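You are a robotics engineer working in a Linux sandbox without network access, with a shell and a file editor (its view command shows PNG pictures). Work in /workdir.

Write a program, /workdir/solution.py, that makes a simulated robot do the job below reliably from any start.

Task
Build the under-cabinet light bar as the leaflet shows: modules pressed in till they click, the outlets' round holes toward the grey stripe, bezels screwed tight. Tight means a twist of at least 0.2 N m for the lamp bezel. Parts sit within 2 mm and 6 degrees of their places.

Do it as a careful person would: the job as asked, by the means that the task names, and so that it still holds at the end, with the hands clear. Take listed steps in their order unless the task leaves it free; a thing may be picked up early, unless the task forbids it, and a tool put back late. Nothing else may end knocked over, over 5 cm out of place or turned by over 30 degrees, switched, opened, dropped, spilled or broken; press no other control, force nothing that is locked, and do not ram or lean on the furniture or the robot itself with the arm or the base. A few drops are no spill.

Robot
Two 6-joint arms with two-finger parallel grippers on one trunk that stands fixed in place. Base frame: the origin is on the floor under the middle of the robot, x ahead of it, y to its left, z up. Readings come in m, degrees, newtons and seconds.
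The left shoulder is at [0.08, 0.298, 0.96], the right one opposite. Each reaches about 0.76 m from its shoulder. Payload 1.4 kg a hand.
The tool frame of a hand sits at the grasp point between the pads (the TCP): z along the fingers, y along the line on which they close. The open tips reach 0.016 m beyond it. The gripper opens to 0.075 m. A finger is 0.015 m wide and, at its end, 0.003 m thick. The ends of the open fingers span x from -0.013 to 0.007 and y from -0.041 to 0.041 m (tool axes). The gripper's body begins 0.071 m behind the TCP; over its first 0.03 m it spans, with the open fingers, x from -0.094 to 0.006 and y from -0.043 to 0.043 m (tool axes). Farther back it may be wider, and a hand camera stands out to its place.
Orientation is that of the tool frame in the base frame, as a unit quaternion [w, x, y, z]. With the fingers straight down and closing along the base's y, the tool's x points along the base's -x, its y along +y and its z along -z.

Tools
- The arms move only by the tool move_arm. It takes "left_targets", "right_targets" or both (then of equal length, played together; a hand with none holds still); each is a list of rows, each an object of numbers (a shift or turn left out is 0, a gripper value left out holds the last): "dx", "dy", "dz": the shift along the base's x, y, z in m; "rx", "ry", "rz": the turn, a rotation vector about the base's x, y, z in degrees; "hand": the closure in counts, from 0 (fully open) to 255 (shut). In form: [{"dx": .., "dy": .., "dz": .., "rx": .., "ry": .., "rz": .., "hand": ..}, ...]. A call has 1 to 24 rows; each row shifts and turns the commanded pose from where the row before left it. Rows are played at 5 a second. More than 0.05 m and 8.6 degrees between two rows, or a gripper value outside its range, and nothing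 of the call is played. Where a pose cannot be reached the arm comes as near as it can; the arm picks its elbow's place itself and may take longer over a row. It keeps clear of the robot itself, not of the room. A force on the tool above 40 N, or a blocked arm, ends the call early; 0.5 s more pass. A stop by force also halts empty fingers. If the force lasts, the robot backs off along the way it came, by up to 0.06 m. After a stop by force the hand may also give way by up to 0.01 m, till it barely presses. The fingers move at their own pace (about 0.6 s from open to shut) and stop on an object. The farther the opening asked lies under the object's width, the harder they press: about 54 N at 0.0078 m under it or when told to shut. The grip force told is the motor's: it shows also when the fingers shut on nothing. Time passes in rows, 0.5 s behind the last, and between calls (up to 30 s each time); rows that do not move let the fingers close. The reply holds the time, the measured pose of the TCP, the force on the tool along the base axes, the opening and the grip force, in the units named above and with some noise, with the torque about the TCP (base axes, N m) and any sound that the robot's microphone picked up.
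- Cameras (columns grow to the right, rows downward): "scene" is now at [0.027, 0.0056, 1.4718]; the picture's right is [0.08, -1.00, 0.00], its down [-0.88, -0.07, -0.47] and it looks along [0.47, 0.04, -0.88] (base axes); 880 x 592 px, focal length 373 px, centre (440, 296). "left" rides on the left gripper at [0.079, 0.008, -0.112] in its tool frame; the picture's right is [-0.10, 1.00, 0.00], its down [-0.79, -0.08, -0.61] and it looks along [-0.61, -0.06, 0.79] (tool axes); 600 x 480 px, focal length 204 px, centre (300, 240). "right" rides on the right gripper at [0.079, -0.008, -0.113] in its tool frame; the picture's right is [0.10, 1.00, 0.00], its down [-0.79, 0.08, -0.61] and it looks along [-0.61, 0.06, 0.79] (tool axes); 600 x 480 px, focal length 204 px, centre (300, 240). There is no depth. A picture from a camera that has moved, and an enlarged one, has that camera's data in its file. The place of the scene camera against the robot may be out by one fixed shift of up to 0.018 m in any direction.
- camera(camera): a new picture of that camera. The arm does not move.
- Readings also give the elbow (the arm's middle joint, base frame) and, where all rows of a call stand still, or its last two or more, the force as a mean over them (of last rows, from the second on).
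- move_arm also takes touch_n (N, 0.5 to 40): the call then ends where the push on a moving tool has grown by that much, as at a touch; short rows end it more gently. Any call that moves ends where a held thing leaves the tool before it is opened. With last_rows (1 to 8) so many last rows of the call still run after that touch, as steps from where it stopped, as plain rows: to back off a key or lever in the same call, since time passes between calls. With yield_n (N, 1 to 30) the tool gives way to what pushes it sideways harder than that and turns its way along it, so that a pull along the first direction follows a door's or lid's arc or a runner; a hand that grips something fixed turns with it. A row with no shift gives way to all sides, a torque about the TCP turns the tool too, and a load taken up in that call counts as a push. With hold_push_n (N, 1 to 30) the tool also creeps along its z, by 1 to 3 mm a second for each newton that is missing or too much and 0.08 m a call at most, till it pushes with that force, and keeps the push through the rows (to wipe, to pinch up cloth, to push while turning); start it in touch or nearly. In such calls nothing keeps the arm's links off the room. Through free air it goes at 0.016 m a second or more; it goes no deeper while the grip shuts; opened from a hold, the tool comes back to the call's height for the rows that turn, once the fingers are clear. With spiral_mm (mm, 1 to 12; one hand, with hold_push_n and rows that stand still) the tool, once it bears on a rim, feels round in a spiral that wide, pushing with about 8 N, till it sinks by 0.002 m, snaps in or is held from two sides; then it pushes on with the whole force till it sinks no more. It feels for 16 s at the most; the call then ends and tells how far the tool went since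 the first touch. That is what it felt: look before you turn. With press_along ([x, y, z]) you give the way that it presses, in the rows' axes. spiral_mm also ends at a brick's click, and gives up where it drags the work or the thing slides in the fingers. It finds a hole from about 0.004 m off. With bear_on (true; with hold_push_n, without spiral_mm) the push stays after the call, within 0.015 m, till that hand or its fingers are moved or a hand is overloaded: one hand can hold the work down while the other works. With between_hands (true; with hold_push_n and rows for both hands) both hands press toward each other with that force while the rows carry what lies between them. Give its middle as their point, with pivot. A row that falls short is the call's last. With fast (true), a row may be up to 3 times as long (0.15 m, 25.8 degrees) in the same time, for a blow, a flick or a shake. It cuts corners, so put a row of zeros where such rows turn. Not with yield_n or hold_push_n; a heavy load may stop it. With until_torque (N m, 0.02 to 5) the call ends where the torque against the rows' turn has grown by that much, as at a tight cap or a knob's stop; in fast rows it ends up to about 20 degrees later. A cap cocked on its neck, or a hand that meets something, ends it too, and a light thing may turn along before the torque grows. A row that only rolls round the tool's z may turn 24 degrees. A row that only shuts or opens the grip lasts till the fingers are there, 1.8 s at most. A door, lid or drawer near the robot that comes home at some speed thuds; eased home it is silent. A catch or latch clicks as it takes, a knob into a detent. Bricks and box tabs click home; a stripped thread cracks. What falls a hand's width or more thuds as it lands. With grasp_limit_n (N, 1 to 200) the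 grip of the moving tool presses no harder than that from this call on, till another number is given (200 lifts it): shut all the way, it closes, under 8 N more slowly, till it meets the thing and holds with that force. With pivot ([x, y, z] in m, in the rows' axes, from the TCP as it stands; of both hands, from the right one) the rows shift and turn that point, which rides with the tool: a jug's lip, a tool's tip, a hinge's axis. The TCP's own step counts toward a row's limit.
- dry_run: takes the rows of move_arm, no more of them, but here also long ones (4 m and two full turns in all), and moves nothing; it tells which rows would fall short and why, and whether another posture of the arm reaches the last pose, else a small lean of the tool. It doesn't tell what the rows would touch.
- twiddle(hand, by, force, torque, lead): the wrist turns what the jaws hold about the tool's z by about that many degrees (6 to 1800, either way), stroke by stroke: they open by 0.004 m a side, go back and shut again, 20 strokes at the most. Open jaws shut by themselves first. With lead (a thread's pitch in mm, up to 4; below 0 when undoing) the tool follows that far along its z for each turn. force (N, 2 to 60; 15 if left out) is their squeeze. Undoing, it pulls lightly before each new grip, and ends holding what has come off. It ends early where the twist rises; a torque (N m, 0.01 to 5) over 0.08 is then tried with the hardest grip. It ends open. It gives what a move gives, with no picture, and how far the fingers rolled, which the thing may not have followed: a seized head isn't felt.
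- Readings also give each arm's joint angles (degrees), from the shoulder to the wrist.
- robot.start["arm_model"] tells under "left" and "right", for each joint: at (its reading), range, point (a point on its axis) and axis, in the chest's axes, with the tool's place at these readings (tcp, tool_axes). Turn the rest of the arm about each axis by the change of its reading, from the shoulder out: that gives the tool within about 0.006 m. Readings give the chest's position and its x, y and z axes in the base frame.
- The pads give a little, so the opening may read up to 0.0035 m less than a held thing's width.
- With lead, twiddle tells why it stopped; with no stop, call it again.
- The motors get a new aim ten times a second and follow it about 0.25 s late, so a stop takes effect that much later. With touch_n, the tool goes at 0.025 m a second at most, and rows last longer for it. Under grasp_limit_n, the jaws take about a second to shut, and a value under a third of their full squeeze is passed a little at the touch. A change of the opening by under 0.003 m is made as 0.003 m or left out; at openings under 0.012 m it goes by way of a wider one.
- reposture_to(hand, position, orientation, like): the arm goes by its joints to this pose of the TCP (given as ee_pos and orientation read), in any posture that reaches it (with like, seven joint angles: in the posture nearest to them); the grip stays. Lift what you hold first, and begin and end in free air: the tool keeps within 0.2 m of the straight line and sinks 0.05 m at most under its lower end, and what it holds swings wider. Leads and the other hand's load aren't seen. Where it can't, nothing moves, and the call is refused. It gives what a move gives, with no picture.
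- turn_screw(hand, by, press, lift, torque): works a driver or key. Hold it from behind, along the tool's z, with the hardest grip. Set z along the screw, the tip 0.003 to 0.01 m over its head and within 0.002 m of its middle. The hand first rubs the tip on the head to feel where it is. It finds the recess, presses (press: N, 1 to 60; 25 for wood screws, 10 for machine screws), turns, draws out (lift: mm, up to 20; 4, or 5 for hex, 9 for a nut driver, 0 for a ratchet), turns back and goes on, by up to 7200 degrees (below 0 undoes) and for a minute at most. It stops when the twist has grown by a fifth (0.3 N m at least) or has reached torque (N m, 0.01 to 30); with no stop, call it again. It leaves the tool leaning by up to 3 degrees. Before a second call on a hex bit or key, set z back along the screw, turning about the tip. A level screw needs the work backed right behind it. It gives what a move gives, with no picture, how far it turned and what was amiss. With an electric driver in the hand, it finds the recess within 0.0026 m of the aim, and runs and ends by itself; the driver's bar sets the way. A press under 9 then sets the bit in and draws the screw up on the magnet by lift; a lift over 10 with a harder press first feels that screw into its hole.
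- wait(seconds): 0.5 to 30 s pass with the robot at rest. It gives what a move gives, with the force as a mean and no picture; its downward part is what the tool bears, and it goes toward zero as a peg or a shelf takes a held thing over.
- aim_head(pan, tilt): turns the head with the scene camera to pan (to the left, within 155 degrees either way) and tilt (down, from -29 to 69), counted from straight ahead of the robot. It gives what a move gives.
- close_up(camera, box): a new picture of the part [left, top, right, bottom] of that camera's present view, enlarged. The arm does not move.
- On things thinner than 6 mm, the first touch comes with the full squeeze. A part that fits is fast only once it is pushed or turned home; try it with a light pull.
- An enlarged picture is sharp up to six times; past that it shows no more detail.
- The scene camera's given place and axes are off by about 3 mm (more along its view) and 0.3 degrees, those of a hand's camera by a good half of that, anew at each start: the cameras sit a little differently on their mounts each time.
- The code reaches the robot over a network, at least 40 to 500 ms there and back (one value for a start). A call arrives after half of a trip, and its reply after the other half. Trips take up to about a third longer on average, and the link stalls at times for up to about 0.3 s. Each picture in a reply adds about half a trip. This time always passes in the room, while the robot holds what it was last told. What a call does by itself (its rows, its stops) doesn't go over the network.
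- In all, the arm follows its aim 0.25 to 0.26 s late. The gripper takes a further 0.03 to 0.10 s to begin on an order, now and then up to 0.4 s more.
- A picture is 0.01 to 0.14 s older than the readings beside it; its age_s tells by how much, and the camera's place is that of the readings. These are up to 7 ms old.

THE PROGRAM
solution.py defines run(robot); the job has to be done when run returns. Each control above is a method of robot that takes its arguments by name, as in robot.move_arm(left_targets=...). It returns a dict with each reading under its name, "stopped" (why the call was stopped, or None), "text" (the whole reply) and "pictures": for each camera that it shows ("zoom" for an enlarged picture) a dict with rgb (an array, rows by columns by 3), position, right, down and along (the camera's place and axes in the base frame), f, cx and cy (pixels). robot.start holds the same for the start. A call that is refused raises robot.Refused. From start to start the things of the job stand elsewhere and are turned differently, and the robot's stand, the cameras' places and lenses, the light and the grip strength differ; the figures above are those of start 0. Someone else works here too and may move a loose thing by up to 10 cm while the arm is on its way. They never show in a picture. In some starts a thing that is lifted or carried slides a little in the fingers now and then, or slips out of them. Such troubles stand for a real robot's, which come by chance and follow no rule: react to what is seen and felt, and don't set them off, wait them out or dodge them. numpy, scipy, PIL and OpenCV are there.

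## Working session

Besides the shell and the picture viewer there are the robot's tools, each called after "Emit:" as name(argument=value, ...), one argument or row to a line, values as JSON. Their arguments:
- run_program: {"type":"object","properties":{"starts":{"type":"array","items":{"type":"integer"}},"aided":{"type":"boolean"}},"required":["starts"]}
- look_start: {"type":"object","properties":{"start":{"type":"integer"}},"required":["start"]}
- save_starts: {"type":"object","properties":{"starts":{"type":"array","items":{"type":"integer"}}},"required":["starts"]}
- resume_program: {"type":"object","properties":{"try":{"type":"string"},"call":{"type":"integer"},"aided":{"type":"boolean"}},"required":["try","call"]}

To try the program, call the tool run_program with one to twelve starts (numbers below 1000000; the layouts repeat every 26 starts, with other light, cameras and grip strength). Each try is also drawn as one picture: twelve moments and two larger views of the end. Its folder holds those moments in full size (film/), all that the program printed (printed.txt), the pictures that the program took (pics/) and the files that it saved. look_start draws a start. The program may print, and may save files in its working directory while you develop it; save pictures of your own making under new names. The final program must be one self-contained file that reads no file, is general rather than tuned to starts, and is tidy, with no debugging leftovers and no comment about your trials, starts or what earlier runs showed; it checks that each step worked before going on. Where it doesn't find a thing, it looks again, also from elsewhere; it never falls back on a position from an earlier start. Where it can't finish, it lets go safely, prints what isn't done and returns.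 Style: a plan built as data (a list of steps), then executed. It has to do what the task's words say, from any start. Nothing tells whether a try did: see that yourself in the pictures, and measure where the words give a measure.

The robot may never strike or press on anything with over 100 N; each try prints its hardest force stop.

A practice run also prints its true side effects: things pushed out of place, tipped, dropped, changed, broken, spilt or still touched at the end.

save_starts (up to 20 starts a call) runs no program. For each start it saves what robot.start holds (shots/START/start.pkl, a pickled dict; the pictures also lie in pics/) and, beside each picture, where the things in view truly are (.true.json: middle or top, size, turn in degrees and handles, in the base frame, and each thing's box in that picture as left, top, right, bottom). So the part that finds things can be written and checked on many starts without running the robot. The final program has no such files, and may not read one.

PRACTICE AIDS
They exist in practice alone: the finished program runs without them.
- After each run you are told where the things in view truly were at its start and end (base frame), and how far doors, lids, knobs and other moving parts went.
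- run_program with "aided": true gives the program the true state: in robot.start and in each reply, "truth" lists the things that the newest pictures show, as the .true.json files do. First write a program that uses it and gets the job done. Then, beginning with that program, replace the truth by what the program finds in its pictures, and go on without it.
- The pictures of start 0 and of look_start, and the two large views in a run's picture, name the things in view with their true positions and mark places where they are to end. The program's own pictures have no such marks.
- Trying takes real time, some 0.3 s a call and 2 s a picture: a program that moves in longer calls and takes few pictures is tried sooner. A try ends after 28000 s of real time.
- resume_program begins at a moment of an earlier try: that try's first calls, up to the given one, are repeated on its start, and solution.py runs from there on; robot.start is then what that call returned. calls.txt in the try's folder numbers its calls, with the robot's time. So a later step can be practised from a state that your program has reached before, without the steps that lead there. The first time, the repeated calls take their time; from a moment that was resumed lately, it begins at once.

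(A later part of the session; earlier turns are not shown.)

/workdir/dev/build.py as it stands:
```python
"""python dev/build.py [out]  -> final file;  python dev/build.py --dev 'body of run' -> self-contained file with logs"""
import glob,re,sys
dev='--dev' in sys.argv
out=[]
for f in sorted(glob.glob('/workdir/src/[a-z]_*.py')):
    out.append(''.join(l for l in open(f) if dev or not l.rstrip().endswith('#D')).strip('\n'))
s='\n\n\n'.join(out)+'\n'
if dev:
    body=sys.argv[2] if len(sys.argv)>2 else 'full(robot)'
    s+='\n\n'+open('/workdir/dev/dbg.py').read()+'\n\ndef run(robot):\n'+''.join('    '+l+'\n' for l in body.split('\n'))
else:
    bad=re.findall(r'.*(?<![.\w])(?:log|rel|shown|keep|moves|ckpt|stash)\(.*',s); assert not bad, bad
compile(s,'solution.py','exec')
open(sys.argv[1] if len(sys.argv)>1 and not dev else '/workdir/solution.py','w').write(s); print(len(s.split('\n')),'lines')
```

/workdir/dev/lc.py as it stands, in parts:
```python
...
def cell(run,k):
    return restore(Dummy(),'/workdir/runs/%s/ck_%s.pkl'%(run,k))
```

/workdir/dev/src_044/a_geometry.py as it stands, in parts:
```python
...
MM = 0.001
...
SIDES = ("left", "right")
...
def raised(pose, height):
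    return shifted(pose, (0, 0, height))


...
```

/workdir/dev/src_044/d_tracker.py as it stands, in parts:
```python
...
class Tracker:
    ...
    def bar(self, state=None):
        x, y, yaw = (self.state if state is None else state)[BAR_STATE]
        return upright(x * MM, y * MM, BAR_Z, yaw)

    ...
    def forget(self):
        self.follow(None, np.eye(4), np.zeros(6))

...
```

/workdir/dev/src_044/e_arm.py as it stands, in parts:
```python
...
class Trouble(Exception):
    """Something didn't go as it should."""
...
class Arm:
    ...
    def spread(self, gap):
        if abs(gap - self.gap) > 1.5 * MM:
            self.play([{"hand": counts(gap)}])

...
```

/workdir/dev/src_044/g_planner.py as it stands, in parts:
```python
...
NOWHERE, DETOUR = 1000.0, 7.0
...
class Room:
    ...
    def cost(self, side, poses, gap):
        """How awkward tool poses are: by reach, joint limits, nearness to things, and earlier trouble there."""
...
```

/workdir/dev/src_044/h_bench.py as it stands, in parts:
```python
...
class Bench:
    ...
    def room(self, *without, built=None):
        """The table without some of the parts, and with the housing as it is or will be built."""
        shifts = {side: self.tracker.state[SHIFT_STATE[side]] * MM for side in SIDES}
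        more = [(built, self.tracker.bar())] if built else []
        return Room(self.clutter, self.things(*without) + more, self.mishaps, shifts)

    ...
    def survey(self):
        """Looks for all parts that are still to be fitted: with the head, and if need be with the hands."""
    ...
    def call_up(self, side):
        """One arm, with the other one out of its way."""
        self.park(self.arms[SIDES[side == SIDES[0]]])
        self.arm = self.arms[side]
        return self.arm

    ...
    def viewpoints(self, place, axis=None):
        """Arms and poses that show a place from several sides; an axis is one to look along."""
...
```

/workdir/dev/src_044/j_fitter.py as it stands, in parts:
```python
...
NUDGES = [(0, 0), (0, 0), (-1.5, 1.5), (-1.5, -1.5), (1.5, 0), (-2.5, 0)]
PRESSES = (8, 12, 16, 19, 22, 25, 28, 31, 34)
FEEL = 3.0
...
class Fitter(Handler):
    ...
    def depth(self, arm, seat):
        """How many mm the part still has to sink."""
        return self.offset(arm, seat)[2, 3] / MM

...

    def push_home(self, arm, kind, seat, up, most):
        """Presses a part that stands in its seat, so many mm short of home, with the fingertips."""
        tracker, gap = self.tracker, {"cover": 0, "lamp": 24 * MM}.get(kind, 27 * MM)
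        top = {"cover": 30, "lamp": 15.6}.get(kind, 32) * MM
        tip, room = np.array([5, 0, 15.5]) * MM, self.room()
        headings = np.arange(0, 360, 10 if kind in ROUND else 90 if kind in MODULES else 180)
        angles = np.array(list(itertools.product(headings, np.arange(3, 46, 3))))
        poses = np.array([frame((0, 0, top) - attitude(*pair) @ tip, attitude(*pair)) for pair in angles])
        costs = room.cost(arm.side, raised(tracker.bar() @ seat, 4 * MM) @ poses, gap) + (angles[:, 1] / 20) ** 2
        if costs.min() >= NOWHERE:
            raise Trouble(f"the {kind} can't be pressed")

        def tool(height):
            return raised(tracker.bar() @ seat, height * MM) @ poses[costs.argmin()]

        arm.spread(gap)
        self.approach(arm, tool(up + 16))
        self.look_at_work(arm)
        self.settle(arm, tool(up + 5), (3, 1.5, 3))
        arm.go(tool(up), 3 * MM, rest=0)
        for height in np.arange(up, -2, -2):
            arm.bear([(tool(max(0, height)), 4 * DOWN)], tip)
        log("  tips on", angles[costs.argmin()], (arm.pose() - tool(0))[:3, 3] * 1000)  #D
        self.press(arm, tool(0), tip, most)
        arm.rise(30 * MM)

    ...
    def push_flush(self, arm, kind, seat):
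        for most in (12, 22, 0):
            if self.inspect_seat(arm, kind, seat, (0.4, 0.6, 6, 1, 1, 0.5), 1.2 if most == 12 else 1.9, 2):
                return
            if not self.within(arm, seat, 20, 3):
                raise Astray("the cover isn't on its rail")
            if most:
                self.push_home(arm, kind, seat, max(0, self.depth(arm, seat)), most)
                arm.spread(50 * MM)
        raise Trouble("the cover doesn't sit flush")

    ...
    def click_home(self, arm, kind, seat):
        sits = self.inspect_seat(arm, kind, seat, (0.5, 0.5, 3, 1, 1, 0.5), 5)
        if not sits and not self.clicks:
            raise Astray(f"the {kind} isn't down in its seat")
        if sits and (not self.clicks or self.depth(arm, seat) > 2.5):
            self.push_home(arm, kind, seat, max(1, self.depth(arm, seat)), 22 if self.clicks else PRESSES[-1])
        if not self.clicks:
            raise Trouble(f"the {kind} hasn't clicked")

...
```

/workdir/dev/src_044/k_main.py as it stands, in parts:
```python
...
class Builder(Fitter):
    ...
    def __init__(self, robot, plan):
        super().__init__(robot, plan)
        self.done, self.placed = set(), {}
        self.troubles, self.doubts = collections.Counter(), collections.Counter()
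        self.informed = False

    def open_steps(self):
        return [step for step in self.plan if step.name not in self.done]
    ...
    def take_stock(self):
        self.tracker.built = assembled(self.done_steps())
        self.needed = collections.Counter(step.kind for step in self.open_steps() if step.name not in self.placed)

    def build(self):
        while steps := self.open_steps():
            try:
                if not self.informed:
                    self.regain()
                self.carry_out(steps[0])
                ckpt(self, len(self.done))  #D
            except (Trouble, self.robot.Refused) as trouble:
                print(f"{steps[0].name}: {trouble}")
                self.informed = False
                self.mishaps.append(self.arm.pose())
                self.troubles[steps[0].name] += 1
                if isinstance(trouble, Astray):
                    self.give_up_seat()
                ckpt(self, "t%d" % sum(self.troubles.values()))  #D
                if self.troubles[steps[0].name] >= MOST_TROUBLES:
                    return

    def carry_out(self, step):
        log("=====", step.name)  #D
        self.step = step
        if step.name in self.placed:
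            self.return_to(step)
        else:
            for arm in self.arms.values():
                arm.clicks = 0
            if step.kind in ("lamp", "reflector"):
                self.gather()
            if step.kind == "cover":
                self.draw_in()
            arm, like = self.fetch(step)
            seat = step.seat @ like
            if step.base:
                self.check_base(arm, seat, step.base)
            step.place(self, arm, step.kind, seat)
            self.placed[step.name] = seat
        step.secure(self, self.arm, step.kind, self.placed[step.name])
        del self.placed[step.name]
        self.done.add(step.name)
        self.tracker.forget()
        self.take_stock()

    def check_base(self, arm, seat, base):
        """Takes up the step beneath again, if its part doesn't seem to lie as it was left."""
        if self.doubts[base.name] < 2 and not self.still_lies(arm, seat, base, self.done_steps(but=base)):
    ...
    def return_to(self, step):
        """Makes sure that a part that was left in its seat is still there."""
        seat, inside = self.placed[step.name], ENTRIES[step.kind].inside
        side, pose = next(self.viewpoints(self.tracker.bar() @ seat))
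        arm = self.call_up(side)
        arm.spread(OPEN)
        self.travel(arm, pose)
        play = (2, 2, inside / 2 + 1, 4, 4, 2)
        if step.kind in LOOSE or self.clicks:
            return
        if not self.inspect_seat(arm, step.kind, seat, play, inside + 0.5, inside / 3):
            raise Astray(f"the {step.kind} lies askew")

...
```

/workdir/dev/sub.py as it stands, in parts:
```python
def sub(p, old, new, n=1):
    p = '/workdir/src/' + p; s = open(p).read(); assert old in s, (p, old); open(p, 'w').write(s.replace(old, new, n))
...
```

```bash
cd /workdir; cat > /tmp/ed.py <<'EOF'
exec(open('dev/sub.py').read())
sub('j_fitter.py','PRESSES = (8, 12, 16, 19, 22, 25, 28, 31, 34)','PRESSES = (8, 12, 16, 19, 22, 24, 26, 28, 31, 34)')
sub('j_fitter.py','''    def push_home(self, arm, kind, seat, up, most):
        """Presses a part that stands in its seat, so many mm short of home, with the fingertips."""
''','''    def push_home(self, kind, seat, up, most):
        """Presses a part that stands in its seat, so many mm short of home, with the better hand's fingertips."""
''')
sub('j_fitter.py','''        costs = room.cost(arm.side, raised(tracker.bar() @ seat, 4 * MM) @ poses, gap) + (angles[:, 1] / 20) ** 2
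        if costs.min() >= NOWHERE:
            raise Trouble(f"the {kind} can't be pressed")
''','''        options = [(room.cost(side, raised(tracker.bar() @ seat, 4 * MM) @ poses, gap) + (angles[:, 1] / 20) ** 2
                    + 0.5 * (side != self.arm.side), side) for side in SIDES]
        costs, side = min(options, key=lambda option: option[0].min())
        if costs.min() >= NOWHERE:
            raise Trouble(f"the {kind} can't be pressed")
        arm = self.call_up(side)
''')
sub('j_fitter.py','''                self.push_home(arm, kind, seat, max(0, self.depth(arm, seat)), most)
                arm.spread(50 * MM)
''','''                self.push_home(kind, seat, max(0, self.depth(arm, seat)), most)
                arm = self.arm
                arm.spread(50 * MM)
''')
sub('j_fitter.py','self.push_home(arm, kind, seat, max(1,','self.push_home(kind, seat, max(1,')
sub('k_main.py','''        self.informed = False

    def open_steps''','''        self.informed, self.setbacks = False, (Trouble, ValueError, robot.Refused)

    def open_steps''')
sub('k_main.py','except (Trouble, self.robot.Refused) as trouble:','except self.setbacks as trouble:',2)
sub('k_main.py','''        self.tracker.forget()
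        self.take_stock()

    def check_base''','''        self.tracker.forget()
        self.take_stock()
        print(f"{step.name}: done")

    def check_base''')
sub('k_main.py','side, pose = next(self.viewpoints(self.tracker.bar() @ seat))','side, pose = next(self.viewpoints(self.tracker.bar() @ seat), (None, None))\n        if pose is None:\n            raise Trouble(f"the {step.kind}\'s seat can\'t be looked at")')
EOF
python /tmp/ed.py; grep -n "setbacks" src/*.py; cat > /tmp/t6.py <<'EOF'
exec(open('/workdir/dev/lc.py').read())
c=cell('044_start39',4)
class Stop(Exception): pass
def cu(side): print('->',side); raise Stop
c.call_up=cu
for arm in c.arms.values():
  c.arm=arm
  for st in c.plan[:9]:
    print(arm.side,st.name,end=' ')
    try: c.push_home(st.kind,st.seat,1,22)
    except Stop: pass
EOF
python /tmp/t6.py
cat > /tmp/t7.py <<'EOF'
import cv2,glob,numpy as np
ims=[]
for d in ('043_start14','043_start15','043_start16','044_start17','044_start18','044_start19'):
    f=sorted(glob.glob('/workdir/runs/%s/fits/*survey.jpg'%d))[0]
    ims.append(cv2.resize(cv2.imread(f)[:330],None,fx=0.8,fy=0.8))
cv2.imwrite('/tmp/s.png',np.vstack(ims))
EOF
python /tmp/t7.py
```

```text
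src/k_main.py:13:        self.informed, self.setbacks = False, (Trouble, ValueError, robot.Refused)
src/k_main.py:32:            except self.setbacks as trouble:
src/k_main.py:135:            except self.setbacks as trouble:
left left end cover -> left
left right end cover -> right
left first outlet -> left
left second outlet -> left
left USB module -> left
left switch -> right
left left lamp -> left
left middle lamp -> left
left right lamp -> right
right left end cover -> left
right right end cover -> right
right first outlet -> left
right second outlet -> left
right USB module -> left
right switch -> right
right left lamp -> left
right middle lamp -> left
right right lamp -> right
```

View /tmp/s.png

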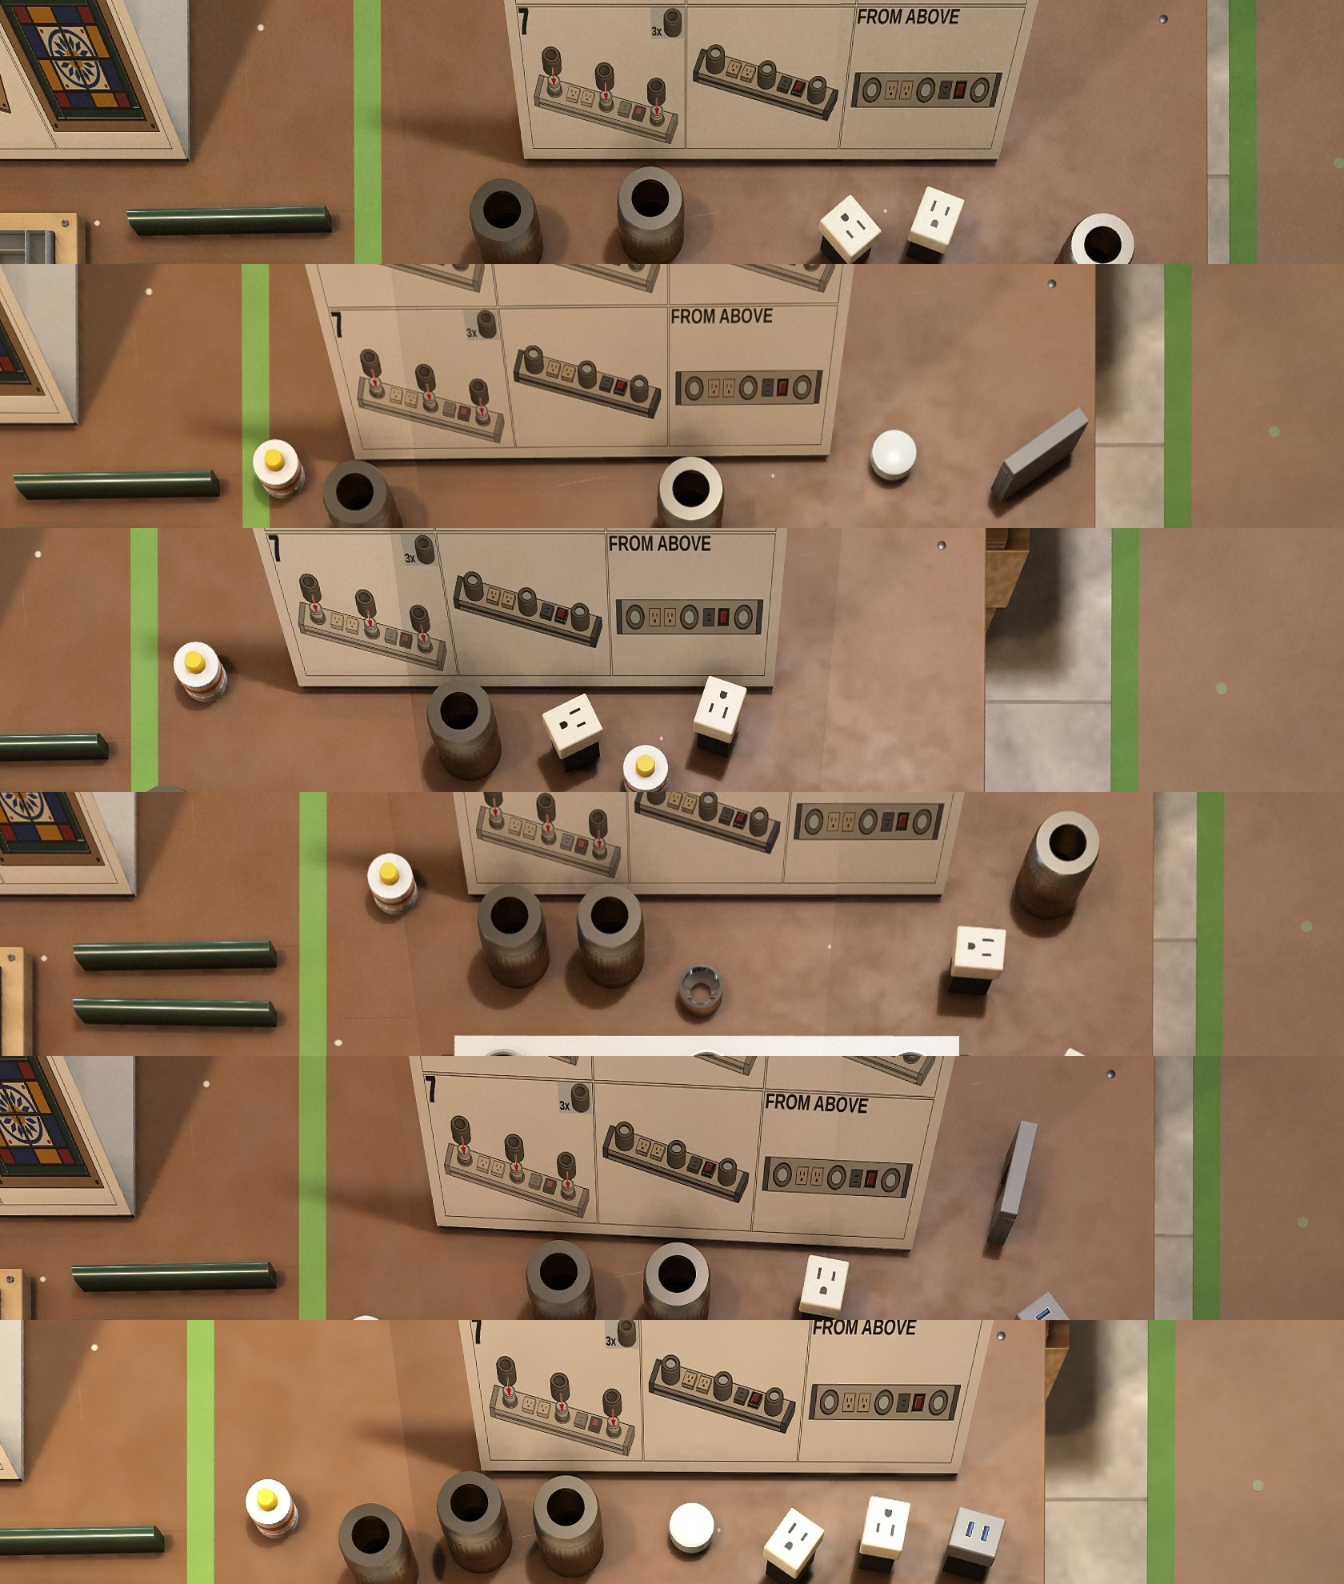

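```bash
cd /workdir && python dev/build.py && wc -l solution.py && awk 'length>120' solution.py | head && python -m py_compile solution.py && grep -n "#D\|log(\|debug\|truth\|imwrite\|open(" solution.py | head; rm -rf dev/src_045; cp -r src dev/src_045; cp solution.py dev/solution_045.py; ls
```

```text
2782 lines
2781 solution.py
1241:    red, green, blue = np.moveaxis(np.log(np.asarray(rgb, np.float32) + 4) - np.log(table + 4), -1, 0)
1282:    bands = [np.log(colours(picture, pose, patch(x, math.copysign(7.75, eye[1]), (3, 19))) + 6)
1293:    profile = np.log(face.mean(1) + 6).reshape(-1, len(across)).mean(0)
__pycache__
dev
pics
runs
shots
solution.py
src
start0
```

```bash
cd /workdir && sed -n 1,420p solution.py
```

```text
"""Builds the under-cabinet light bar with two arms and three cameras."""
import collections
import copy
import functools
import itertools
import math
import re

import cv2
import numpy as np
from scipy import ndimage
from scipy.spatial import ConvexHull
from scipy.spatial.transform import Rotation

MM = 0.001
DEG = math.pi / 180
TABLE_Z = 0.74
BAR_Z = 0.773
SIDES = ("left", "right")


# ---------------------------------------------------------------- poses

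def turn(axis, angle):
    """Rotation by an angle in degrees about x (0), y (1) or z (2)."""
    c, s = math.cos(angle * DEG), math.sin(angle * DEG)
    if axis == 0:
        return np.array([[1, 0, 0], [0, c, -s], [0, s, c]])
    if axis == 1:
        return np.array([[c, 0, s], [0, 1, 0], [-s, 0, c]])
    return np.array([[c, -s, 0], [s, c, 0], [0, 0, 1]])


def rot(vector):
    x, y, z = vector
    angle = math.sqrt(x * x + y * y + z * z) + 1e-30
    k = np.array([[0, -z, y], [z, 0, -x], [-y, x, 0]]) / angle
    return np.eye(3) + math.sin(angle) * k + (1 - math.cos(angle)) * k @ k


def rotvec(matrix):
    v = 0.5 * np.array([matrix[2, 1] - matrix[1, 2], matrix[0, 2] - matrix[2, 0], matrix[1, 0] - matrix[0, 1]])
    sine, cosine = math.sqrt(v @ v), (np.trace(matrix) - 1) / 2
    if cosine < -0.9:
        return Rotation.from_matrix(matrix).as_rotvec()
    return v * math.atan2(sine, cosine) / (sine + 1e-30)


def frame(position=(0, 0, 0), rotation=None):
    pose = np.eye(4)
    pose[:3, 3] = position
    if rotation is not None:
        pose[:3, :3] = rotation
    return pose


def upright(x, y, z, yaw=0.0):
    return frame((x, y, z), turn(2, yaw))


def inverse(pose):
    return frame(-pose[:3, :3].T @ pose[:3, 3], pose[:3, :3].T)


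def shifted(pose, shift):
    return frame(pose[:3, 3] + shift, pose[:3, :3])


def raised(pose, height):
    return shifted(pose, (0, 0, height))


def apply(pose, points):
    return np.asarray(points) @ pose[:3, :3].T + pose[:3, 3]


def yaw_of(pose):
    return math.atan2(pose[1, 0] - pose[0, 1], pose[0, 0] + pose[1, 1]) / DEG


def heading_of(direction):
    return math.atan2(direction[1], direction[0]) / DEG


def lean_of(pose):
    return math.acos(min(1.0, max(-1.0, pose[2, 2]))) / DEG


def wrap(angle, period=360):
    return (angle + period / 2) % period - period / 2


def apart(a, b):
    """Distance and angle between two poses."""
    return norm(b[:3, 3] - a[:3, 3]), norm(rotvec(b[:3, :3] @ a[:3, :3].T)) / DEG


def norm(vector):
    return float(np.linalg.norm(vector))


def unit(vectors):
    return vectors / (np.linalg.norm(vectors, axis=-1, keepdims=True) + 1e-12)


def attitude(heading, tilt, bank=0.0):
    """Fingers down, leaning toward the heading by tilt; bank lifts one end of the closing line."""
    return turn(2, heading) @ turn(0, bank) @ turn(1, -tilt) @ np.diag([-1.0, 1.0, -1.0])


# ---------------------------------------------------------------- kinematics

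ARM_BASE = {"left": np.array([0.06, 0.3, 0.96]), "right": np.array([0.06, -0.3, 0.96])}
SHOULDER, UPPER_ARM, FOREARM, WRIST = 0.02, 0.264, 0.2522, 0.074
HAND = np.array([0.044, 0.0, 0.1663])
JOINT_LOW = np.array([-120, -80, 0, -72, -86, -116])
JOINT_HIGH = np.array([120, 114, 155, 99, 86, 116])


def forward(side, q):
    """Tool pose for swing, shoulder, elbow, wrist pitch, wrist yaw and roll in degrees."""
    a, b, c = q[1] * DEG, (q[1] + q[2]) * DEG, (q[1] + q[2] + q[3]) * DEG
    out = SHOULDER + UPPER_ARM * math.sin(a) + FOREARM * math.sin(b) + WRIST * math.sin(c)
    up = UPPER_ARM * math.cos(a) + FOREARM * math.cos(b) + WRIST * math.cos(c)
    swing = turn(2, q[0])
    rotation = swing @ turn(1, c / DEG) @ turn(0, q[4]) @ turn(2, q[5])
    return frame(ARM_BASE[side] + swing @ (out, 0, up) + rotation @ HAND, rotation)


def solve(side, rotations, positions, bend=0.0):
    """Joint angles and spare reach for one or many tool poses; the elbow keeps at least this bend."""
    w = positions - rotations @ HAND - ARM_BASE[side]
    swing = np.arctan2(w[..., 1], w[..., 0])
    cs, sn = np.cos(swing)[..., None], np.sin(swing)[..., None]
    ahead = cs * rotations[..., 0, :] + sn * rotations[..., 1, :]
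    across = cs * rotations[..., 1, :] - sn * rotations[..., 0, :]
    pitch = np.arctan2(ahead[..., 2], rotations[..., 2, 2]) % (2 * np.pi)
    out = np.hypot(w[..., 0], w[..., 1]) - SHOULDER - WRIST * np.sin(pitch)
    up = w[..., 2] - WRIST * np.cos(pitch)
    span = np.hypot(out, up)
    cosine = (span ** 2 - UPPER_ARM ** 2 - FOREARM ** 2) / (2 * UPPER_ARM * FOREARM)
    elbow = np.arccos(np.clip(cosine, -1, math.cos(bend * DEG)))
    shoulder = np.arctan2(out, up) - np.arctan2(FOREARM * np.sin(elbow), UPPER_ARM + FOREARM * np.cos(elbow))
    q = np.stack([swing, shoulder, elbow, pitch - shoulder - elbow, np.arcsin(np.clip(-across[..., 2], -1, 1)),
                  np.arctan2(across[..., 0], across[..., 1])], -1)
    return q / DEG, UPPER_ARM + FOREARM - span


def joints(side, pose, bend=0.0):
    return solve(side, pose[:3, :3], pose[:3, 3], bend)[0]


def stretch(q):
    """The direction from the shoulder to the wrist, for one or many sets of joint angles."""
    swing, slope = q[..., 0] * DEG, (q[..., 1] + q[..., 2] / 2) * DEG
    return np.stack([np.cos(swing) * np.sin(slope), np.sin(swing) * np.sin(slope), np.cos(slope)], -1)


def outward(side, pose):
    """The level direction from an arm's base to a place."""
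    return unit((pose[:3, 3] - ARM_BASE[side]) * (1, 1, 0))


def jacobian(side, q, point):
    """Shift of a point of the tool (m) and the tool's turn, for a radian of each joint."""
    pose = forward(side, q)
    columns = []
    for nudge in 0.01 * np.eye(6):
        moved = forward(side, q + nudge)
        columns.append(np.r_[apply(moved, point) - apply(pose, point), rotvec(moved[:3, :3] @ pose[:3, :3].T)])
    return np.array(columns).T / (0.01 * DEG)


# ---------------------------------------------------------------- shapes (given in mm)

class Shape:
    """Edges for matching against pictures and convex solids for hiding them.

    The origin is the middle of the underside. Polarity +1 means brighter on the left of an
    edge's direction as seen from the camera, -1 darker, 0 not known.
    """

    def __init__(self):
        self.samples = np.zeros((0, 12))
        self.cones = []
        self.solids = []
        self.openings = []
        self.hulls = []
        self.rest = np.eye(4)

    @property
    def corners(self):
        return np.vstack(self.hulls)

    @property
    def middle(self):
        return (self.corners.min(0) + self.corners.max(0)) / 2

    def _add(self, points, tangents, polarity, out=(0, 0, 0), fillet=0.0, weight=1.0):
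        block = np.zeros((len(points), 12))
        block[:, :3], block[:, 3:6], block[:, 6:9] = points * MM, tangents, out
        block[:, 9:] = polarity, fillet * MM, weight
        self.samples = np.vstack([self.samples, block])

    def line(self, a, b, polarity=0, step=1.5, trim=1.0, **more):
        a, b = np.array(a, float), np.array(b, float)
        length = norm(b - a)
        along = np.linspace(trim, length - trim, max(2, int(length / step)))
        self._add(a + along[:, None] * unit(b - a), unit(b - a), polarity, **more)

    def rectangle(self, x, y, z, half_x, half_y, polarity=0, rise=1, **more):
        corners = [(x - half_x, y - half_y, z), (x + half_x, y - half_y, z),
                   (x + half_x, y + half_y, z), (x - half_x, y + half_y, z)]
        for k, side in enumerate([(0, -1), (1, 0), (0, 1), (-1, 0)]):
            self.line(corners[k], corners[(k + 1) % 4], polarity, out=unit(np.array([*side, rise])), **more)

    def circle(self, radius, z, polarity=0, y=0.0, rise=1, **more):
        angles = np.linspace(0, 2 * np.pi, int(radius * 3.5) + 8, endpoint=False)
        radial = np.c_[np.cos(angles), np.sin(angles), 0 * angles]
        self._add(radial * radius + (0, y, z), np.cross((0, 0, 1), radial), polarity,
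                  out=unit(radial + (0, 0, rise)), **more)

    def solid(self, corners):
        corners = np.array(corners, float) * MM
        self.solids.append(np.unique(ConvexHull(corners).equations.round(7), axis=0))
        self.hulls.append(corners)

    def joined(self, other, place, marked=False):
        """This shape with another one fixed to it, whose edges count only if they are marked."""
        whole, own, added = Shape(), self.samples, other.samples[marked & (other.samples[:, 11] >= 1)][::2]
        if other.cones:
            own = own[other.depth(apply(inverse(place), own[:, :3])) < -1.2 * MM]
        added[:, :3], added[:, 11] = apply(place, added[:, :3]), 1
        added[:, 3:9] = (added[:, 3:9].reshape(-1, 2, 3) @ place[:3, :3].T).reshape(-1, 6)
        whole.samples = np.vstack([own, added])
        whole.solids, whole.hulls = list(self.solids), list(self.hulls)
        for corners in other.hulls:
            whole.solid(apply(place, corners) / MM)
        whole.samples = whole.samples[whole.depth(whole.samples[:, :3]) < 1.2 * MM]
        return whole

    def depth(self, points):
        """How deep points lie within the solids; below 0 outside."""
        return np.max([-(points @ planes[:, :3].T + planes[:, 3]).max(-1) for planes in self.solids], 0)

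    def box(self, x, y, z):
        self.solid(list(itertools.product(x, y, z)))

    def block(self, half_x, half_y, low, high, fillet=0.0, top=1.0, bottom=1.0):
        """A box with its edges; top and bottom weigh the level ones."""
        self.box((-half_x, half_x), (-half_y, half_y), (low, high))
        trim = 1.0 + fillet
        if top:
            self.rectangle(0, 0, high, half_x, half_y, fillet=fillet, trim=trim, weight=top)
        if bottom:
            self.rectangle(0, 0, low, half_x, half_y, rise=-1, fillet=fillet, trim=trim, weight=bottom)
        for i, j in itertools.product((-1, 1), repeat=2):
            self.line((i * half_x, j * half_y, low), (i * half_x, j * half_y, high),
                      out=unit(np.array([i, j, 0])), fillet=fillet, trim=trim)

    def cone(self, low_radius, low, high_radius, high, y=0.0, outline=True):
        angles = np.arange(24) * np.pi / 12
        self.solid([(r * math.cos(a), y + r * math.sin(a), z)
                    for r, z in ((low_radius, low), (high_radius, high)) for a in angles])
        if outline:
            self.cones.append(np.array([low_radius, low, high_radius, high]) * MM)

    def edges(self, eye):
        """Points, directions, polarities and weights of the edges that show from a point."""
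        s = self.samples
        points, tangents, out, fillet = s[:, :3], s[:, 3:6], s[:, 6:9], s[:, 10:11]
        grazing = unit(np.cross(tangents, points - eye))
        facing = (grazing * out).sum(1, keepdims=True)
        outline = abs(facing) > math.sqrt(0.5)
        points = points + fillet * (np.where(outline, grazing * np.sign(facing), out) - math.sqrt(2) * out)
        found = [np.c_[points, tangents, s[:, 9], s[:, 11] * np.where(outline | (fillet < 1 * MM), 1, 0.15)[:, 0]]]
        for low_radius, low, high_radius, high in self.cones:
            slope = (high_radius - low_radius) / (high - low)
            cosine = (low_radius + slope * (eye[2] - low)) / (math.hypot(eye[0], eye[1]) + 1e-9)
            for sign in (-1, 1) if abs(cosine) < 0.95 else ():
                angle = math.atan2(eye[1], eye[0]) + sign * math.acos(cosine)
                radial = np.array([math.cos(angle), math.sin(angle), 0])
                a, b = radial * low_radius + (0, 0, low), radial * high_radius + (0, 0, high)
                steps = np.linspace(0.12, 0.88, max(2, int((high - low) / (1.5 * MM))))[:, None]
                found.append(np.c_[a + steps * (b - a), 0 * steps + unit(b - a), 0 * steps, 0 * steps + 1])
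        found = np.vstack(found)
        points = found[:, :3]
        within, shut_in = np.zeros((2, len(points)), bool)
        for radius, z in np.reshape(self.openings, (-1, 2)) * MM:
            below = (np.hypot(points[:, 0], points[:, 1]) < radius + 1e-4) & (points[:, 2] < z - 1e-4)
            below &= points[:, 2] > 1e-4
            way_out = points + (eye - points) * (z - points[:, 2:]) / np.maximum(eye[2] - points[:, 2:], 1e-6)
            within |= below
            shut_in |= below & (np.hypot(way_out[:, 0], way_out[:, 1]) > radius - 0.5 * MM)
        return found[~np.where(within, shut_in, self.hides(points, eye, -0.75 * MM))]

    def hides(self, points, eye, margin):
        hidden = np.zeros(len(points), bool)
        for planes in self.solids:
            height = points @ planes[:, :3].T + planes[:, 3] - margin
            climb = (eye - points) @ planes[:, :3].T
            cross = -height / np.where(abs(climb) < 1e-12, 1e-12, climb)
            enter = np.where(climb <= -1e-12, cross, 0).max(1).clip(0)
            hidden |= enter < np.where(climb > -1e-12, cross, 1).min(1).clip(None, 1)
        return hidden


class Fallen(Shape):
    """A part as it lies after a fall: the origin is under the pinch, x points to the side that comes up next."""

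    def __init__(self, own, up, next_up, pinch):
        super().__init__()
        across = unit(np.cross(up, next_up))
        axes = unit(np.array([np.cross(across, up), across, up]))
        rest = frame(-axes @ pinch * MM, axes)
        self.own, self.rest = own, raised(rest, -apply(rest, own.corners)[:, 2].min())
        self.pinch = max(apply(self.rest, np.array(pinch) * MM)[2], 12 * MM)
        for corners in own.hulls:
            self.solid(apply(self.rest, corners) / MM)

    def edges(self, eye):
        edges = self.own.edges(apply(inverse(self.rest), eye))
        edges[:, :3], edges[:, 3:6] = apply(self.rest, edges[:, :3]), edges[:, 3:6] @ self.rest[:3, :3].T
        return edges


SOCKETS = (172, 0, -172)
POCKETS = (110, 62, -62, -110)
BAR_END = 215


def bar_shape():
    """The housing; its origin is the middle of its top."""
    shape = Shape()
    shape.box((-40, 40), (-BAR_END, BAR_END), (-32, 0))
    shape.rectangle(0, 0, 0, 40, BAR_END, 1, step=2.5)
    for y in POCKETS:
        shape.rectangle(0, y, 0, 17.5, 14.5, -1)
    for y in SOCKETS:
        shape.circle(20, 5.8, -1, y=y)
        shape.cone(24, 0, 23.5, 5.8, y=y, outline=False)
    return shape


def module_shape(kind):
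    shape = Shape()
    shape.block(17.2, 14.2, 1.4, 21.2, top=0)
    shape.block(21.05, 17.5, 21.2, 32.05, fillet=1.5)
    if kind == "switch":
        shape.box((-13, 13), (-8.9, 8.9), (32, 35))
        shape.rectangle(0, 0, 35, 13, 8.9, weight=0.3)
    if kind == "usb":
        for x in (-6.8, 6.8):
            shape.rectangle(x, 0, 32.05, 2.4, 6.85, weight=0.2)
    return shape


def cover_shape():
    """The slot opens toward -y."""
    shape = Shape()
    shape.block(40.05, 7.75, 0.2, 29.9, fillet=0.65, bottom=0)
    shape.line((-40, 7.75, 0.2), (40, 7.75, 0.2))
    for x in (-1, 1):
        shape.line((40 * x, -7.75, 0.2), (40 * x, 7.75, 0.2))
        shape.line((40 * x, -7.75, 0.2), (12.75 * x, -7.75, 0.2))
    shape.samples[abs(shape.samples[:, 4]) > 0.5, 11] = 3
    return shape


def lamp_shape():
    shape = Shape()
    shape.cone(19.4, 0, 19.4, 15.6)
    shape.cone(8.5, 15.6, 7.2, 20.6)
    shape.circle(19.4, 15.6)
    shape.circle(19.4, 0.5, weight=0.5)
    shape.circle(19.4, 11.6, weight=0.3)
    shape.circle(19.4, 8.35, weight=0.3)
    shape.circle(8.5, 15.6, weight=0.3)
    shape.circle(7.2, 20.6, weight=0.5)
    return shape


def reflector_shape():
    shape = Shape()
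    shape.cone(19.25, 0, 19.25, 10.9)
    shape.circle(19.25, 10.9)
    shape.circle(19.25, 0.8, weight=0.3)
    shape.circle(16.3, 10.9)
    shape.circle(16.3, 6.4, weight=0.7)
    shape.circle(9.1, 3.4)
    shape.circle(9.1, 0.8, weight=0.5)
    shape.openings = [(16.3, 10.9), (9.1, 3.4)]
    return shape


def lens_shape():
    shape = Shape()
    shape.cone(19.3, 4, 19.3, 10.05)
    shape.circle(19.3, 10.05)
    shape.circle(19.3, 4)
    return shape


def bezel_shape():
    shape = Shape()
    shape.cone(28, 0, 28.7, 30)
    shape.cone(28.5, 30, 28, 37.3, outline=False)
    shape.circle(26.3, 39)
    shape.circle(15.8, 39, -1)
    shape.circle(28, 0.1, weight=0.5)
    return shape


def stacks_shape():
    """The space to keep out of, round the loosely stacked lamp parts."""
    shape = Shape()
    for y in SOCKETS:
        shape.cone(38, 0, 38, 48, y=y)
    return shape
```

Emit:
run_program(
  starts=[20,21,22,23],
)

```text
start 20: the program ran to its end; ended at 2111 s after 1085 calls; force stops 0; side effects: none; picture: runs/045_start20/film.png
truly, at the start (base frame, m): reflector middle [0.422, 0.012, 0.746], turned -173.0 degrees; frosted lens middle [0.323, 0.123, 0.746], turned 132.0 degrees; reflector middle [0.572, 0.38, 0.746], turned 57.0 degrees; frosted lens middle [0.336, 0.042, 0.746], turned 156.0 degrees; reflector middle [0.43, -0.067, 0.746], turned -139.0 degrees; frosted lens middle [0.442, -0.183, 0.746], turned -84.0 degrees; end cover middle [0.592, -0.22, 0.755], turned 146.0 degrees; end cover middle [0.394, 0.352, 0.755], turned 114.0 degrees; lamp module middle [0.645, 0.346, 0.75], turned 39.0 degrees; lamp bezel middle [0.653, 0.24, 0.759], turned -33.0 degrees; lamp module middle [0.415, 0.26, 0.75], turned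 170.0 degrees; lamp bezel middle [0.633, 0.133, 0.759], turned -99.0 degrees; lamp module middle [0.337, 0.245, 0.75], turned 175.0 degrees; lamp bezel middle [0.643, -0.016, 0.759], turned -15.0 degrees; outlet module middle [0.757, -0.192, 0.756], turned -76.0 degrees; outlet module middle [0.398, 0.154, 0.756], turned -117.0 degrees
truly, at the end (base frame, m): frosted lens middle [0.525, 0.243, 0.802], turned 163.0 degrees; frosted lens middle [0.525, 0.071, 0.802], turned 157.0 degrees; reflector middle [0.525, -0.1, 0.795], turned -151.0 degrees; frosted lens middle [0.525, -0.1, 0.802], turned -74.0 degrees; end cover middle [0.525, -0.152, 0.758], turned -90.0 degrees; end cover middle [0.524, 0.295, 0.758], turned 90.0 degrees; lamp bezel middle [0.524, 0.243, 0.793], turned -31.0 degrees; lamp bezel middle [0.524, 0.071, 0.793], turned -118.0 degrees; lamp module middle [0.525, -0.1, 0.784], turned 137.0 degrees; lamp bezel middle [0.525, -0.101, 0.793], turned -21.0 degrees; outlet module middle [0.524, 0.133, 0.768], turned -90.0 degrees; outlet module middle [0.524, 0.181, 0.768], turned -90.0 degrees; charger module middle [0.524, 0.009, 0.768], turned 91.0 degrees; switch module middle [0.525, -0.039, 0.768], turned 90.0 degrees; blue border tile middle [0.437, 0.511, 0.745], turned -2.0 degrees; yellow border tile middle [0.437, 0.567, 0.745], turned -1.0 degrees
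left end cover: done
right end cover: done
first outlet: done
second outlet: done
USB module: done
switch: done
left lamp: done
middle lamp: done
right lamp: done
left reflector: the reflector isn't where it was
left reflector: done
middle reflector: done
right reflector: done
left lens: done
middle lens: done
right lens: done
left bezel: done
middle bezel: done
right bezel: done
The light bar is built.

start 21: the program ran to its end; ended at 6670 s after 5043 calls; force stops 0; side effects: none; picture: runs/045_start21/film.png
truly, at the start (base frame, m): reflector middle [0.482, 0.122, 0.746], turned -116.0 degrees; frosted lens middle [0.728, 0.101, 0.746], turned 33.0 degrees; reflector middle [0.46, 0.04, 0.746], turned 17.0 degrees; frosted lens middle [0.482, -0.306, 0.746], turned -36.0 degrees; reflector middle [0.466, -0.12, 0.746], turned 135.0 degrees; frosted lens middle [0.481, -0.21, 0.746], turned -40.0 degrees; end cover middle [0.781, -0.27, 0.755], turned -109.0 degrees; end cover middle [0.374, 0.065, 0.755], turned -121.0 degrees; lamp module middle [0.774, 0.264, 0.75], turned 94.0 degrees; lamp bezel middle [0.743, -0.076, 0.759], turned 4.0 degrees; lamp module middle [0.507, 0.217, 0.75], turned -33.0 degrees; lamp bezel middle [0.426, 0.211, 0.759], turned 156.0 degrees; lamp module middle [0.542, 0.292, 0.75], turned 138.0 degrees; lamp bezel middle [0.747, 0.009, 0.759], turned 1.0 degrees; outlet module middle [0.362, -0.198, 0.756], turned -92.0 degrees; outlet module middle [0.436, -0.043, 0.756], turned 135.0 degrees
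truly, at the end (base frame, m): reflector middle [0.482, 0.122, 0.746], turned -116.0 degrees; frosted lens middle [0.697, 0.096, 0.746], turned 36.0 degrees; reflector middle [0.46, 0.04, 0.746], turned 17.0 degrees; frosted lens middle [0.482, -0.306, 0.746], turned -36.0 degrees; reflector middle [0.466, -0.12, 0.746], turned 135.0 degrees; frosted lens middle [0.481, -0.21, 0.746], turned -40.0 degrees; end cover middle [0.625, -0.204, 0.758], turned -90.0 degrees; end cover middle [0.625, 0.243, 0.758], turned 90.0 degrees; lamp module middle [0.774, 0.264, 0.75], turned 94.0 degrees; lamp bezel middle [0.703, -0.04, 0.759], turned 7.0 degrees; lamp module middle [0.507, 0.217, 0.75], turned -33.0 degrees; lamp bezel middle [0.426, 0.211, 0.759], turned 156.0 degrees; lamp module middle [0.542, 0.292, 0.75], turned 138.0 degrees; lamp bezel middle [0.747, 0.009, 0.759], turned 1.0 degrees; outlet module middle [0.626, 0.13, 0.768], turned -90.0 degrees; outlet module middle [0.626, 0.082, 0.768], turned -91.0 degrees
left end cover: done
right end cover: done
first outlet: done
second outlet: done
USB module: no good hold on the usb was found
USB module: no good hold on the usb was found
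USB module: no good hold on the usb was found
USB module: no good hold on the usb was found
USB module: no good hold on the usb was found
USB module: no good hold on the usb was found
USB module: no good hold on the usb was found
USB module: the usb isn't where it was
USB module: no good hold on the usb was found
USB module: no good hold on the usb was found
USB module: no good hold on the usb was found
USB module: no good hold on the usb was found
USB module: no good hold on the usb was found
USB module: no good hold on the usb was found
Not done: USB module, switch, left lamp, middle lamp, right lamp, left reflector, middle reflector, right reflector, left lens, middle lens, right lens, left bezel, middle bezel, right bezel.

start 22: the program ran to its end; ended at 2055 s after 1312 calls; force stops 0; side effects: none; picture: runs/045_start22/film.png
truly, at the start (base frame, m): reflector middle [0.43, 0.007, 0.746], turned -18.0 degrees; frosted lens middle [0.281, -0.237, 0.746], turned 148.0 degrees; reflector middle [0.558, 0.2, 0.746], turned 173.0 degrees; frosted lens middle [0.291, -0.321, 0.746], turned 116.0 degrees; reflector middle [0.356, 0.025, 0.746], turned 83.0 degrees; frosted lens middle [0.425, -0.33, 0.746], turned 18.0 degrees; end cover middle [0.607, -0.38, 0.755], turned 175.0 degrees; end cover middle [0.636, 0.138, 0.755], turned -173.0 degrees; lamp module middle [0.392, 0.215, 0.75], turned -93.0 degrees; lamp bezel middle [0.253, 0.18, 0.759], turned 56.0 degrees; lamp module middle [0.35, 0.136, 0.75], turned -16.0 degrees; lamp bezel middle [0.627, 0.041, 0.759], turned -98.0 degrees; lamp module middle [0.337, -0.113, 0.75], turned -156.0 degrees; lamp bezel middle [0.623, -0.05, 0.759], turned -90.0 degrees; outlet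 module middle [0.401, -0.185, 0.756], turned 52.0 degrees; outlet module middle [0.683, -0.343, 0.756], turned -25.0 degrees
truly, at the end (base frame, m): frosted lens middle [0.527, 0.093, 0.802], turned 157.0 degrees; frosted lens middle [0.53, -0.251, 0.802], turned 176.0 degrees; frosted lens middle [0.528, -0.079, 0.802], turned 45.0 degrees; end cover middle [0.529, -0.302, 0.758], turned -89.0 degrees; end cover middle [0.525, 0.145, 0.758], turned 91.0 degrees; lamp bezel middle [0.526, 0.093, 0.793], turned 107.0 degrees; lamp bezel middle [0.529, -0.251, 0.793], turned -105.0 degrees; lamp module middle [0.529, -0.251, 0.783], turned -176.0 degrees; lamp bezel middle [0.527, -0.079, 0.793], turned -78.0 degrees; outlet module middle [0.526, 0.031, 0.768], turned -89.0 degrees; outlet module middle [0.527, -0.017, 0.768], turned -89.0 degrees; charger module middle [0.528, -0.141, 0.768], turned 91.0 degrees; switch module middle [0.528, -0.189, 0.768], turned -90.0 degrees; blue border tile middle [0.437, 0.473, 0.745], turned 2.0 degrees; yellow border tile middle [0.437, 0.417, 0.745], turned -1.0 degrees; blue border tile middle [0.437, 0.361, 0.745], turned -2.0 degrees
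left end cover: the cover isn't where it was
left end cover: done
right end cover: the right hand doesn't come to rest where it should
right end cover: done
first outlet: done
second outlet: done
USB module: done
switch: done
left lamp: done
middle lamp: done
right lamp: done
left reflector: done
middle reflector: the reflector isn't where it was
middle reflector: done
right reflector: done
left lens: done
middle lens: done
right lens: done
left bezel: done
middle bezel: done
right bezel: the bezel isn't in the fingers as it should be
right bezel: done
The light bar is built.

start 23: the program ran to its end; ended at 2163 s after 1175 calls; force stops 0; side effects: none; picture: runs/045_start23/film.png
truly, at the start (base frame, m): reflector middle [0.267, 0.257, 0.746], turned -85.0 degrees; frosted lens middle [0.554, -0.352, 0.746], turned -62.0 degrees; reflector middle [0.411, -0.038, 0.746], turned 165.0 degrees; frosted lens middle [0.652, -0.188, 0.746], turned -90.0 degrees; reflector middle [0.269, -0.038, 0.746], turned -1.0 degrees; frosted lens middle [0.336, 0.004, 0.746], turned 142.0 degrees; end cover middle [0.4, -0.189, 0.755], turned -58.0 degrees; end cover middle [0.468, 0.324, 0.755], turned 44.0 degrees; lamp module middle [0.341, 0.216, 0.75], turned -70.0 degrees; lamp bezel middle [0.631, 0.046, 0.759], turned -68.0 degrees; lamp module middle [0.35, 0.134, 0.75], turned 1.0 degrees; lamp bezel middle [0.601, 0.333, 0.759], turned 180.0 degrees; lamp module middle [0.421, 0.135, 0.75], turned 24.0 degrees; lamp bezel middle [0.261, -0.16, 0.759], turned 121.0 degrees; outlet module middle [0.449, -0.258, 0.756], turned 5.0 degrees; outlet module middle [0.619, 0.21, 0.756], turned -15.0 degrees
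truly, at the end (base frame, m): frosted lens middle [0.525, 0.024, 0.802], turned -12.0 degrees; frosted lens middle [0.527, -0.148, 0.802], turned -79.0 degrees; frosted lens middle [0.524, 0.196, 0.802], turned -178.0 degrees; end cover middle [0.527, -0.198, 0.758], turned -89.0 degrees; end cover middle [0.523, 0.248, 0.758], turned 91.0 degrees; lamp bezel middle [0.527, -0.147, 0.793], turned -95.0 degrees; lamp bezel middle [0.524, 0.197, 0.793], turned -178.0 degrees; lamp bezel middle [0.526, 0.025, 0.793], turned 164.0 degrees; outlet module middle [0.525, 0.087, 0.768], turned -90.0 degrees; outlet module middle [0.524, 0.135, 0.768], turned -89.0 degrees; charger module middle [0.526, -0.037, 0.768], turned -89.0 degrees; switch module middle [0.527, -0.085, 0.768], turned 91.0 degrees; yellow border tile middle [0.437, 0.517, 0.745], turned -1.0 degrees; blue border tile middle [0.437, 0.573, 0.745], turned 2.0 degrees; blue border tile middle [0.437, 0.461, 0.745], turned -2.0 degrees; yellow border tile middle [0.438, 0.405, 0.745], turned 0.0 degrees
left end cover: done
right end cover: done
first outlet: done
second outlet: done
USB module: done
switch: done
left lamp: done
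middle lamp: done
right lamp: done
left reflector: done
middle reflector: done
right reflector: done
left lens: done
middle lens: done
right lens: done
left bezel: the bezel isn't where it was
left bezel: done
middle bezel: done
right bezel: done
The light bar is built.
```

```bash
cd /workdir && ls runs/045_start21 && cat runs/045_start21/printed.txt && wc -l runs/045_start21/calls.txt && ls runs/045_start21/pics | wc -l
```

```text
calls.txt
film
film.png
pics
printed.txt
solution.py
left end cover: done
right end cover: done
first outlet: done
second outlet: done
USB module: no good hold on the usb was found
USB module: no good hold on the usb was found
USB module: no good hold on the usb was found
USB module: no good hold on the usb was found
USB module: no good hold on the usb was found
USB module: no good hold on the usb was found
USB module: no good hold on the usb was found
USB module: the usb isn't where it was
USB module: no good hold on the usb was found
USB module: no good hold on the usb was found
USB module: no good hold on the usb was found
USB module: no good hold on the usb was found
USB module: no good hold on the usb was found
USB module: no good hold on the usb was found
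Not done: USB module, switch, left lamp, middle lamp, right lamp, left reflector, middle reflector, right reflector, left lens, middle lens, right lens, left bezel, middle bezel, right bezel.
5043 runs/045_start21/calls.txt
2622
```

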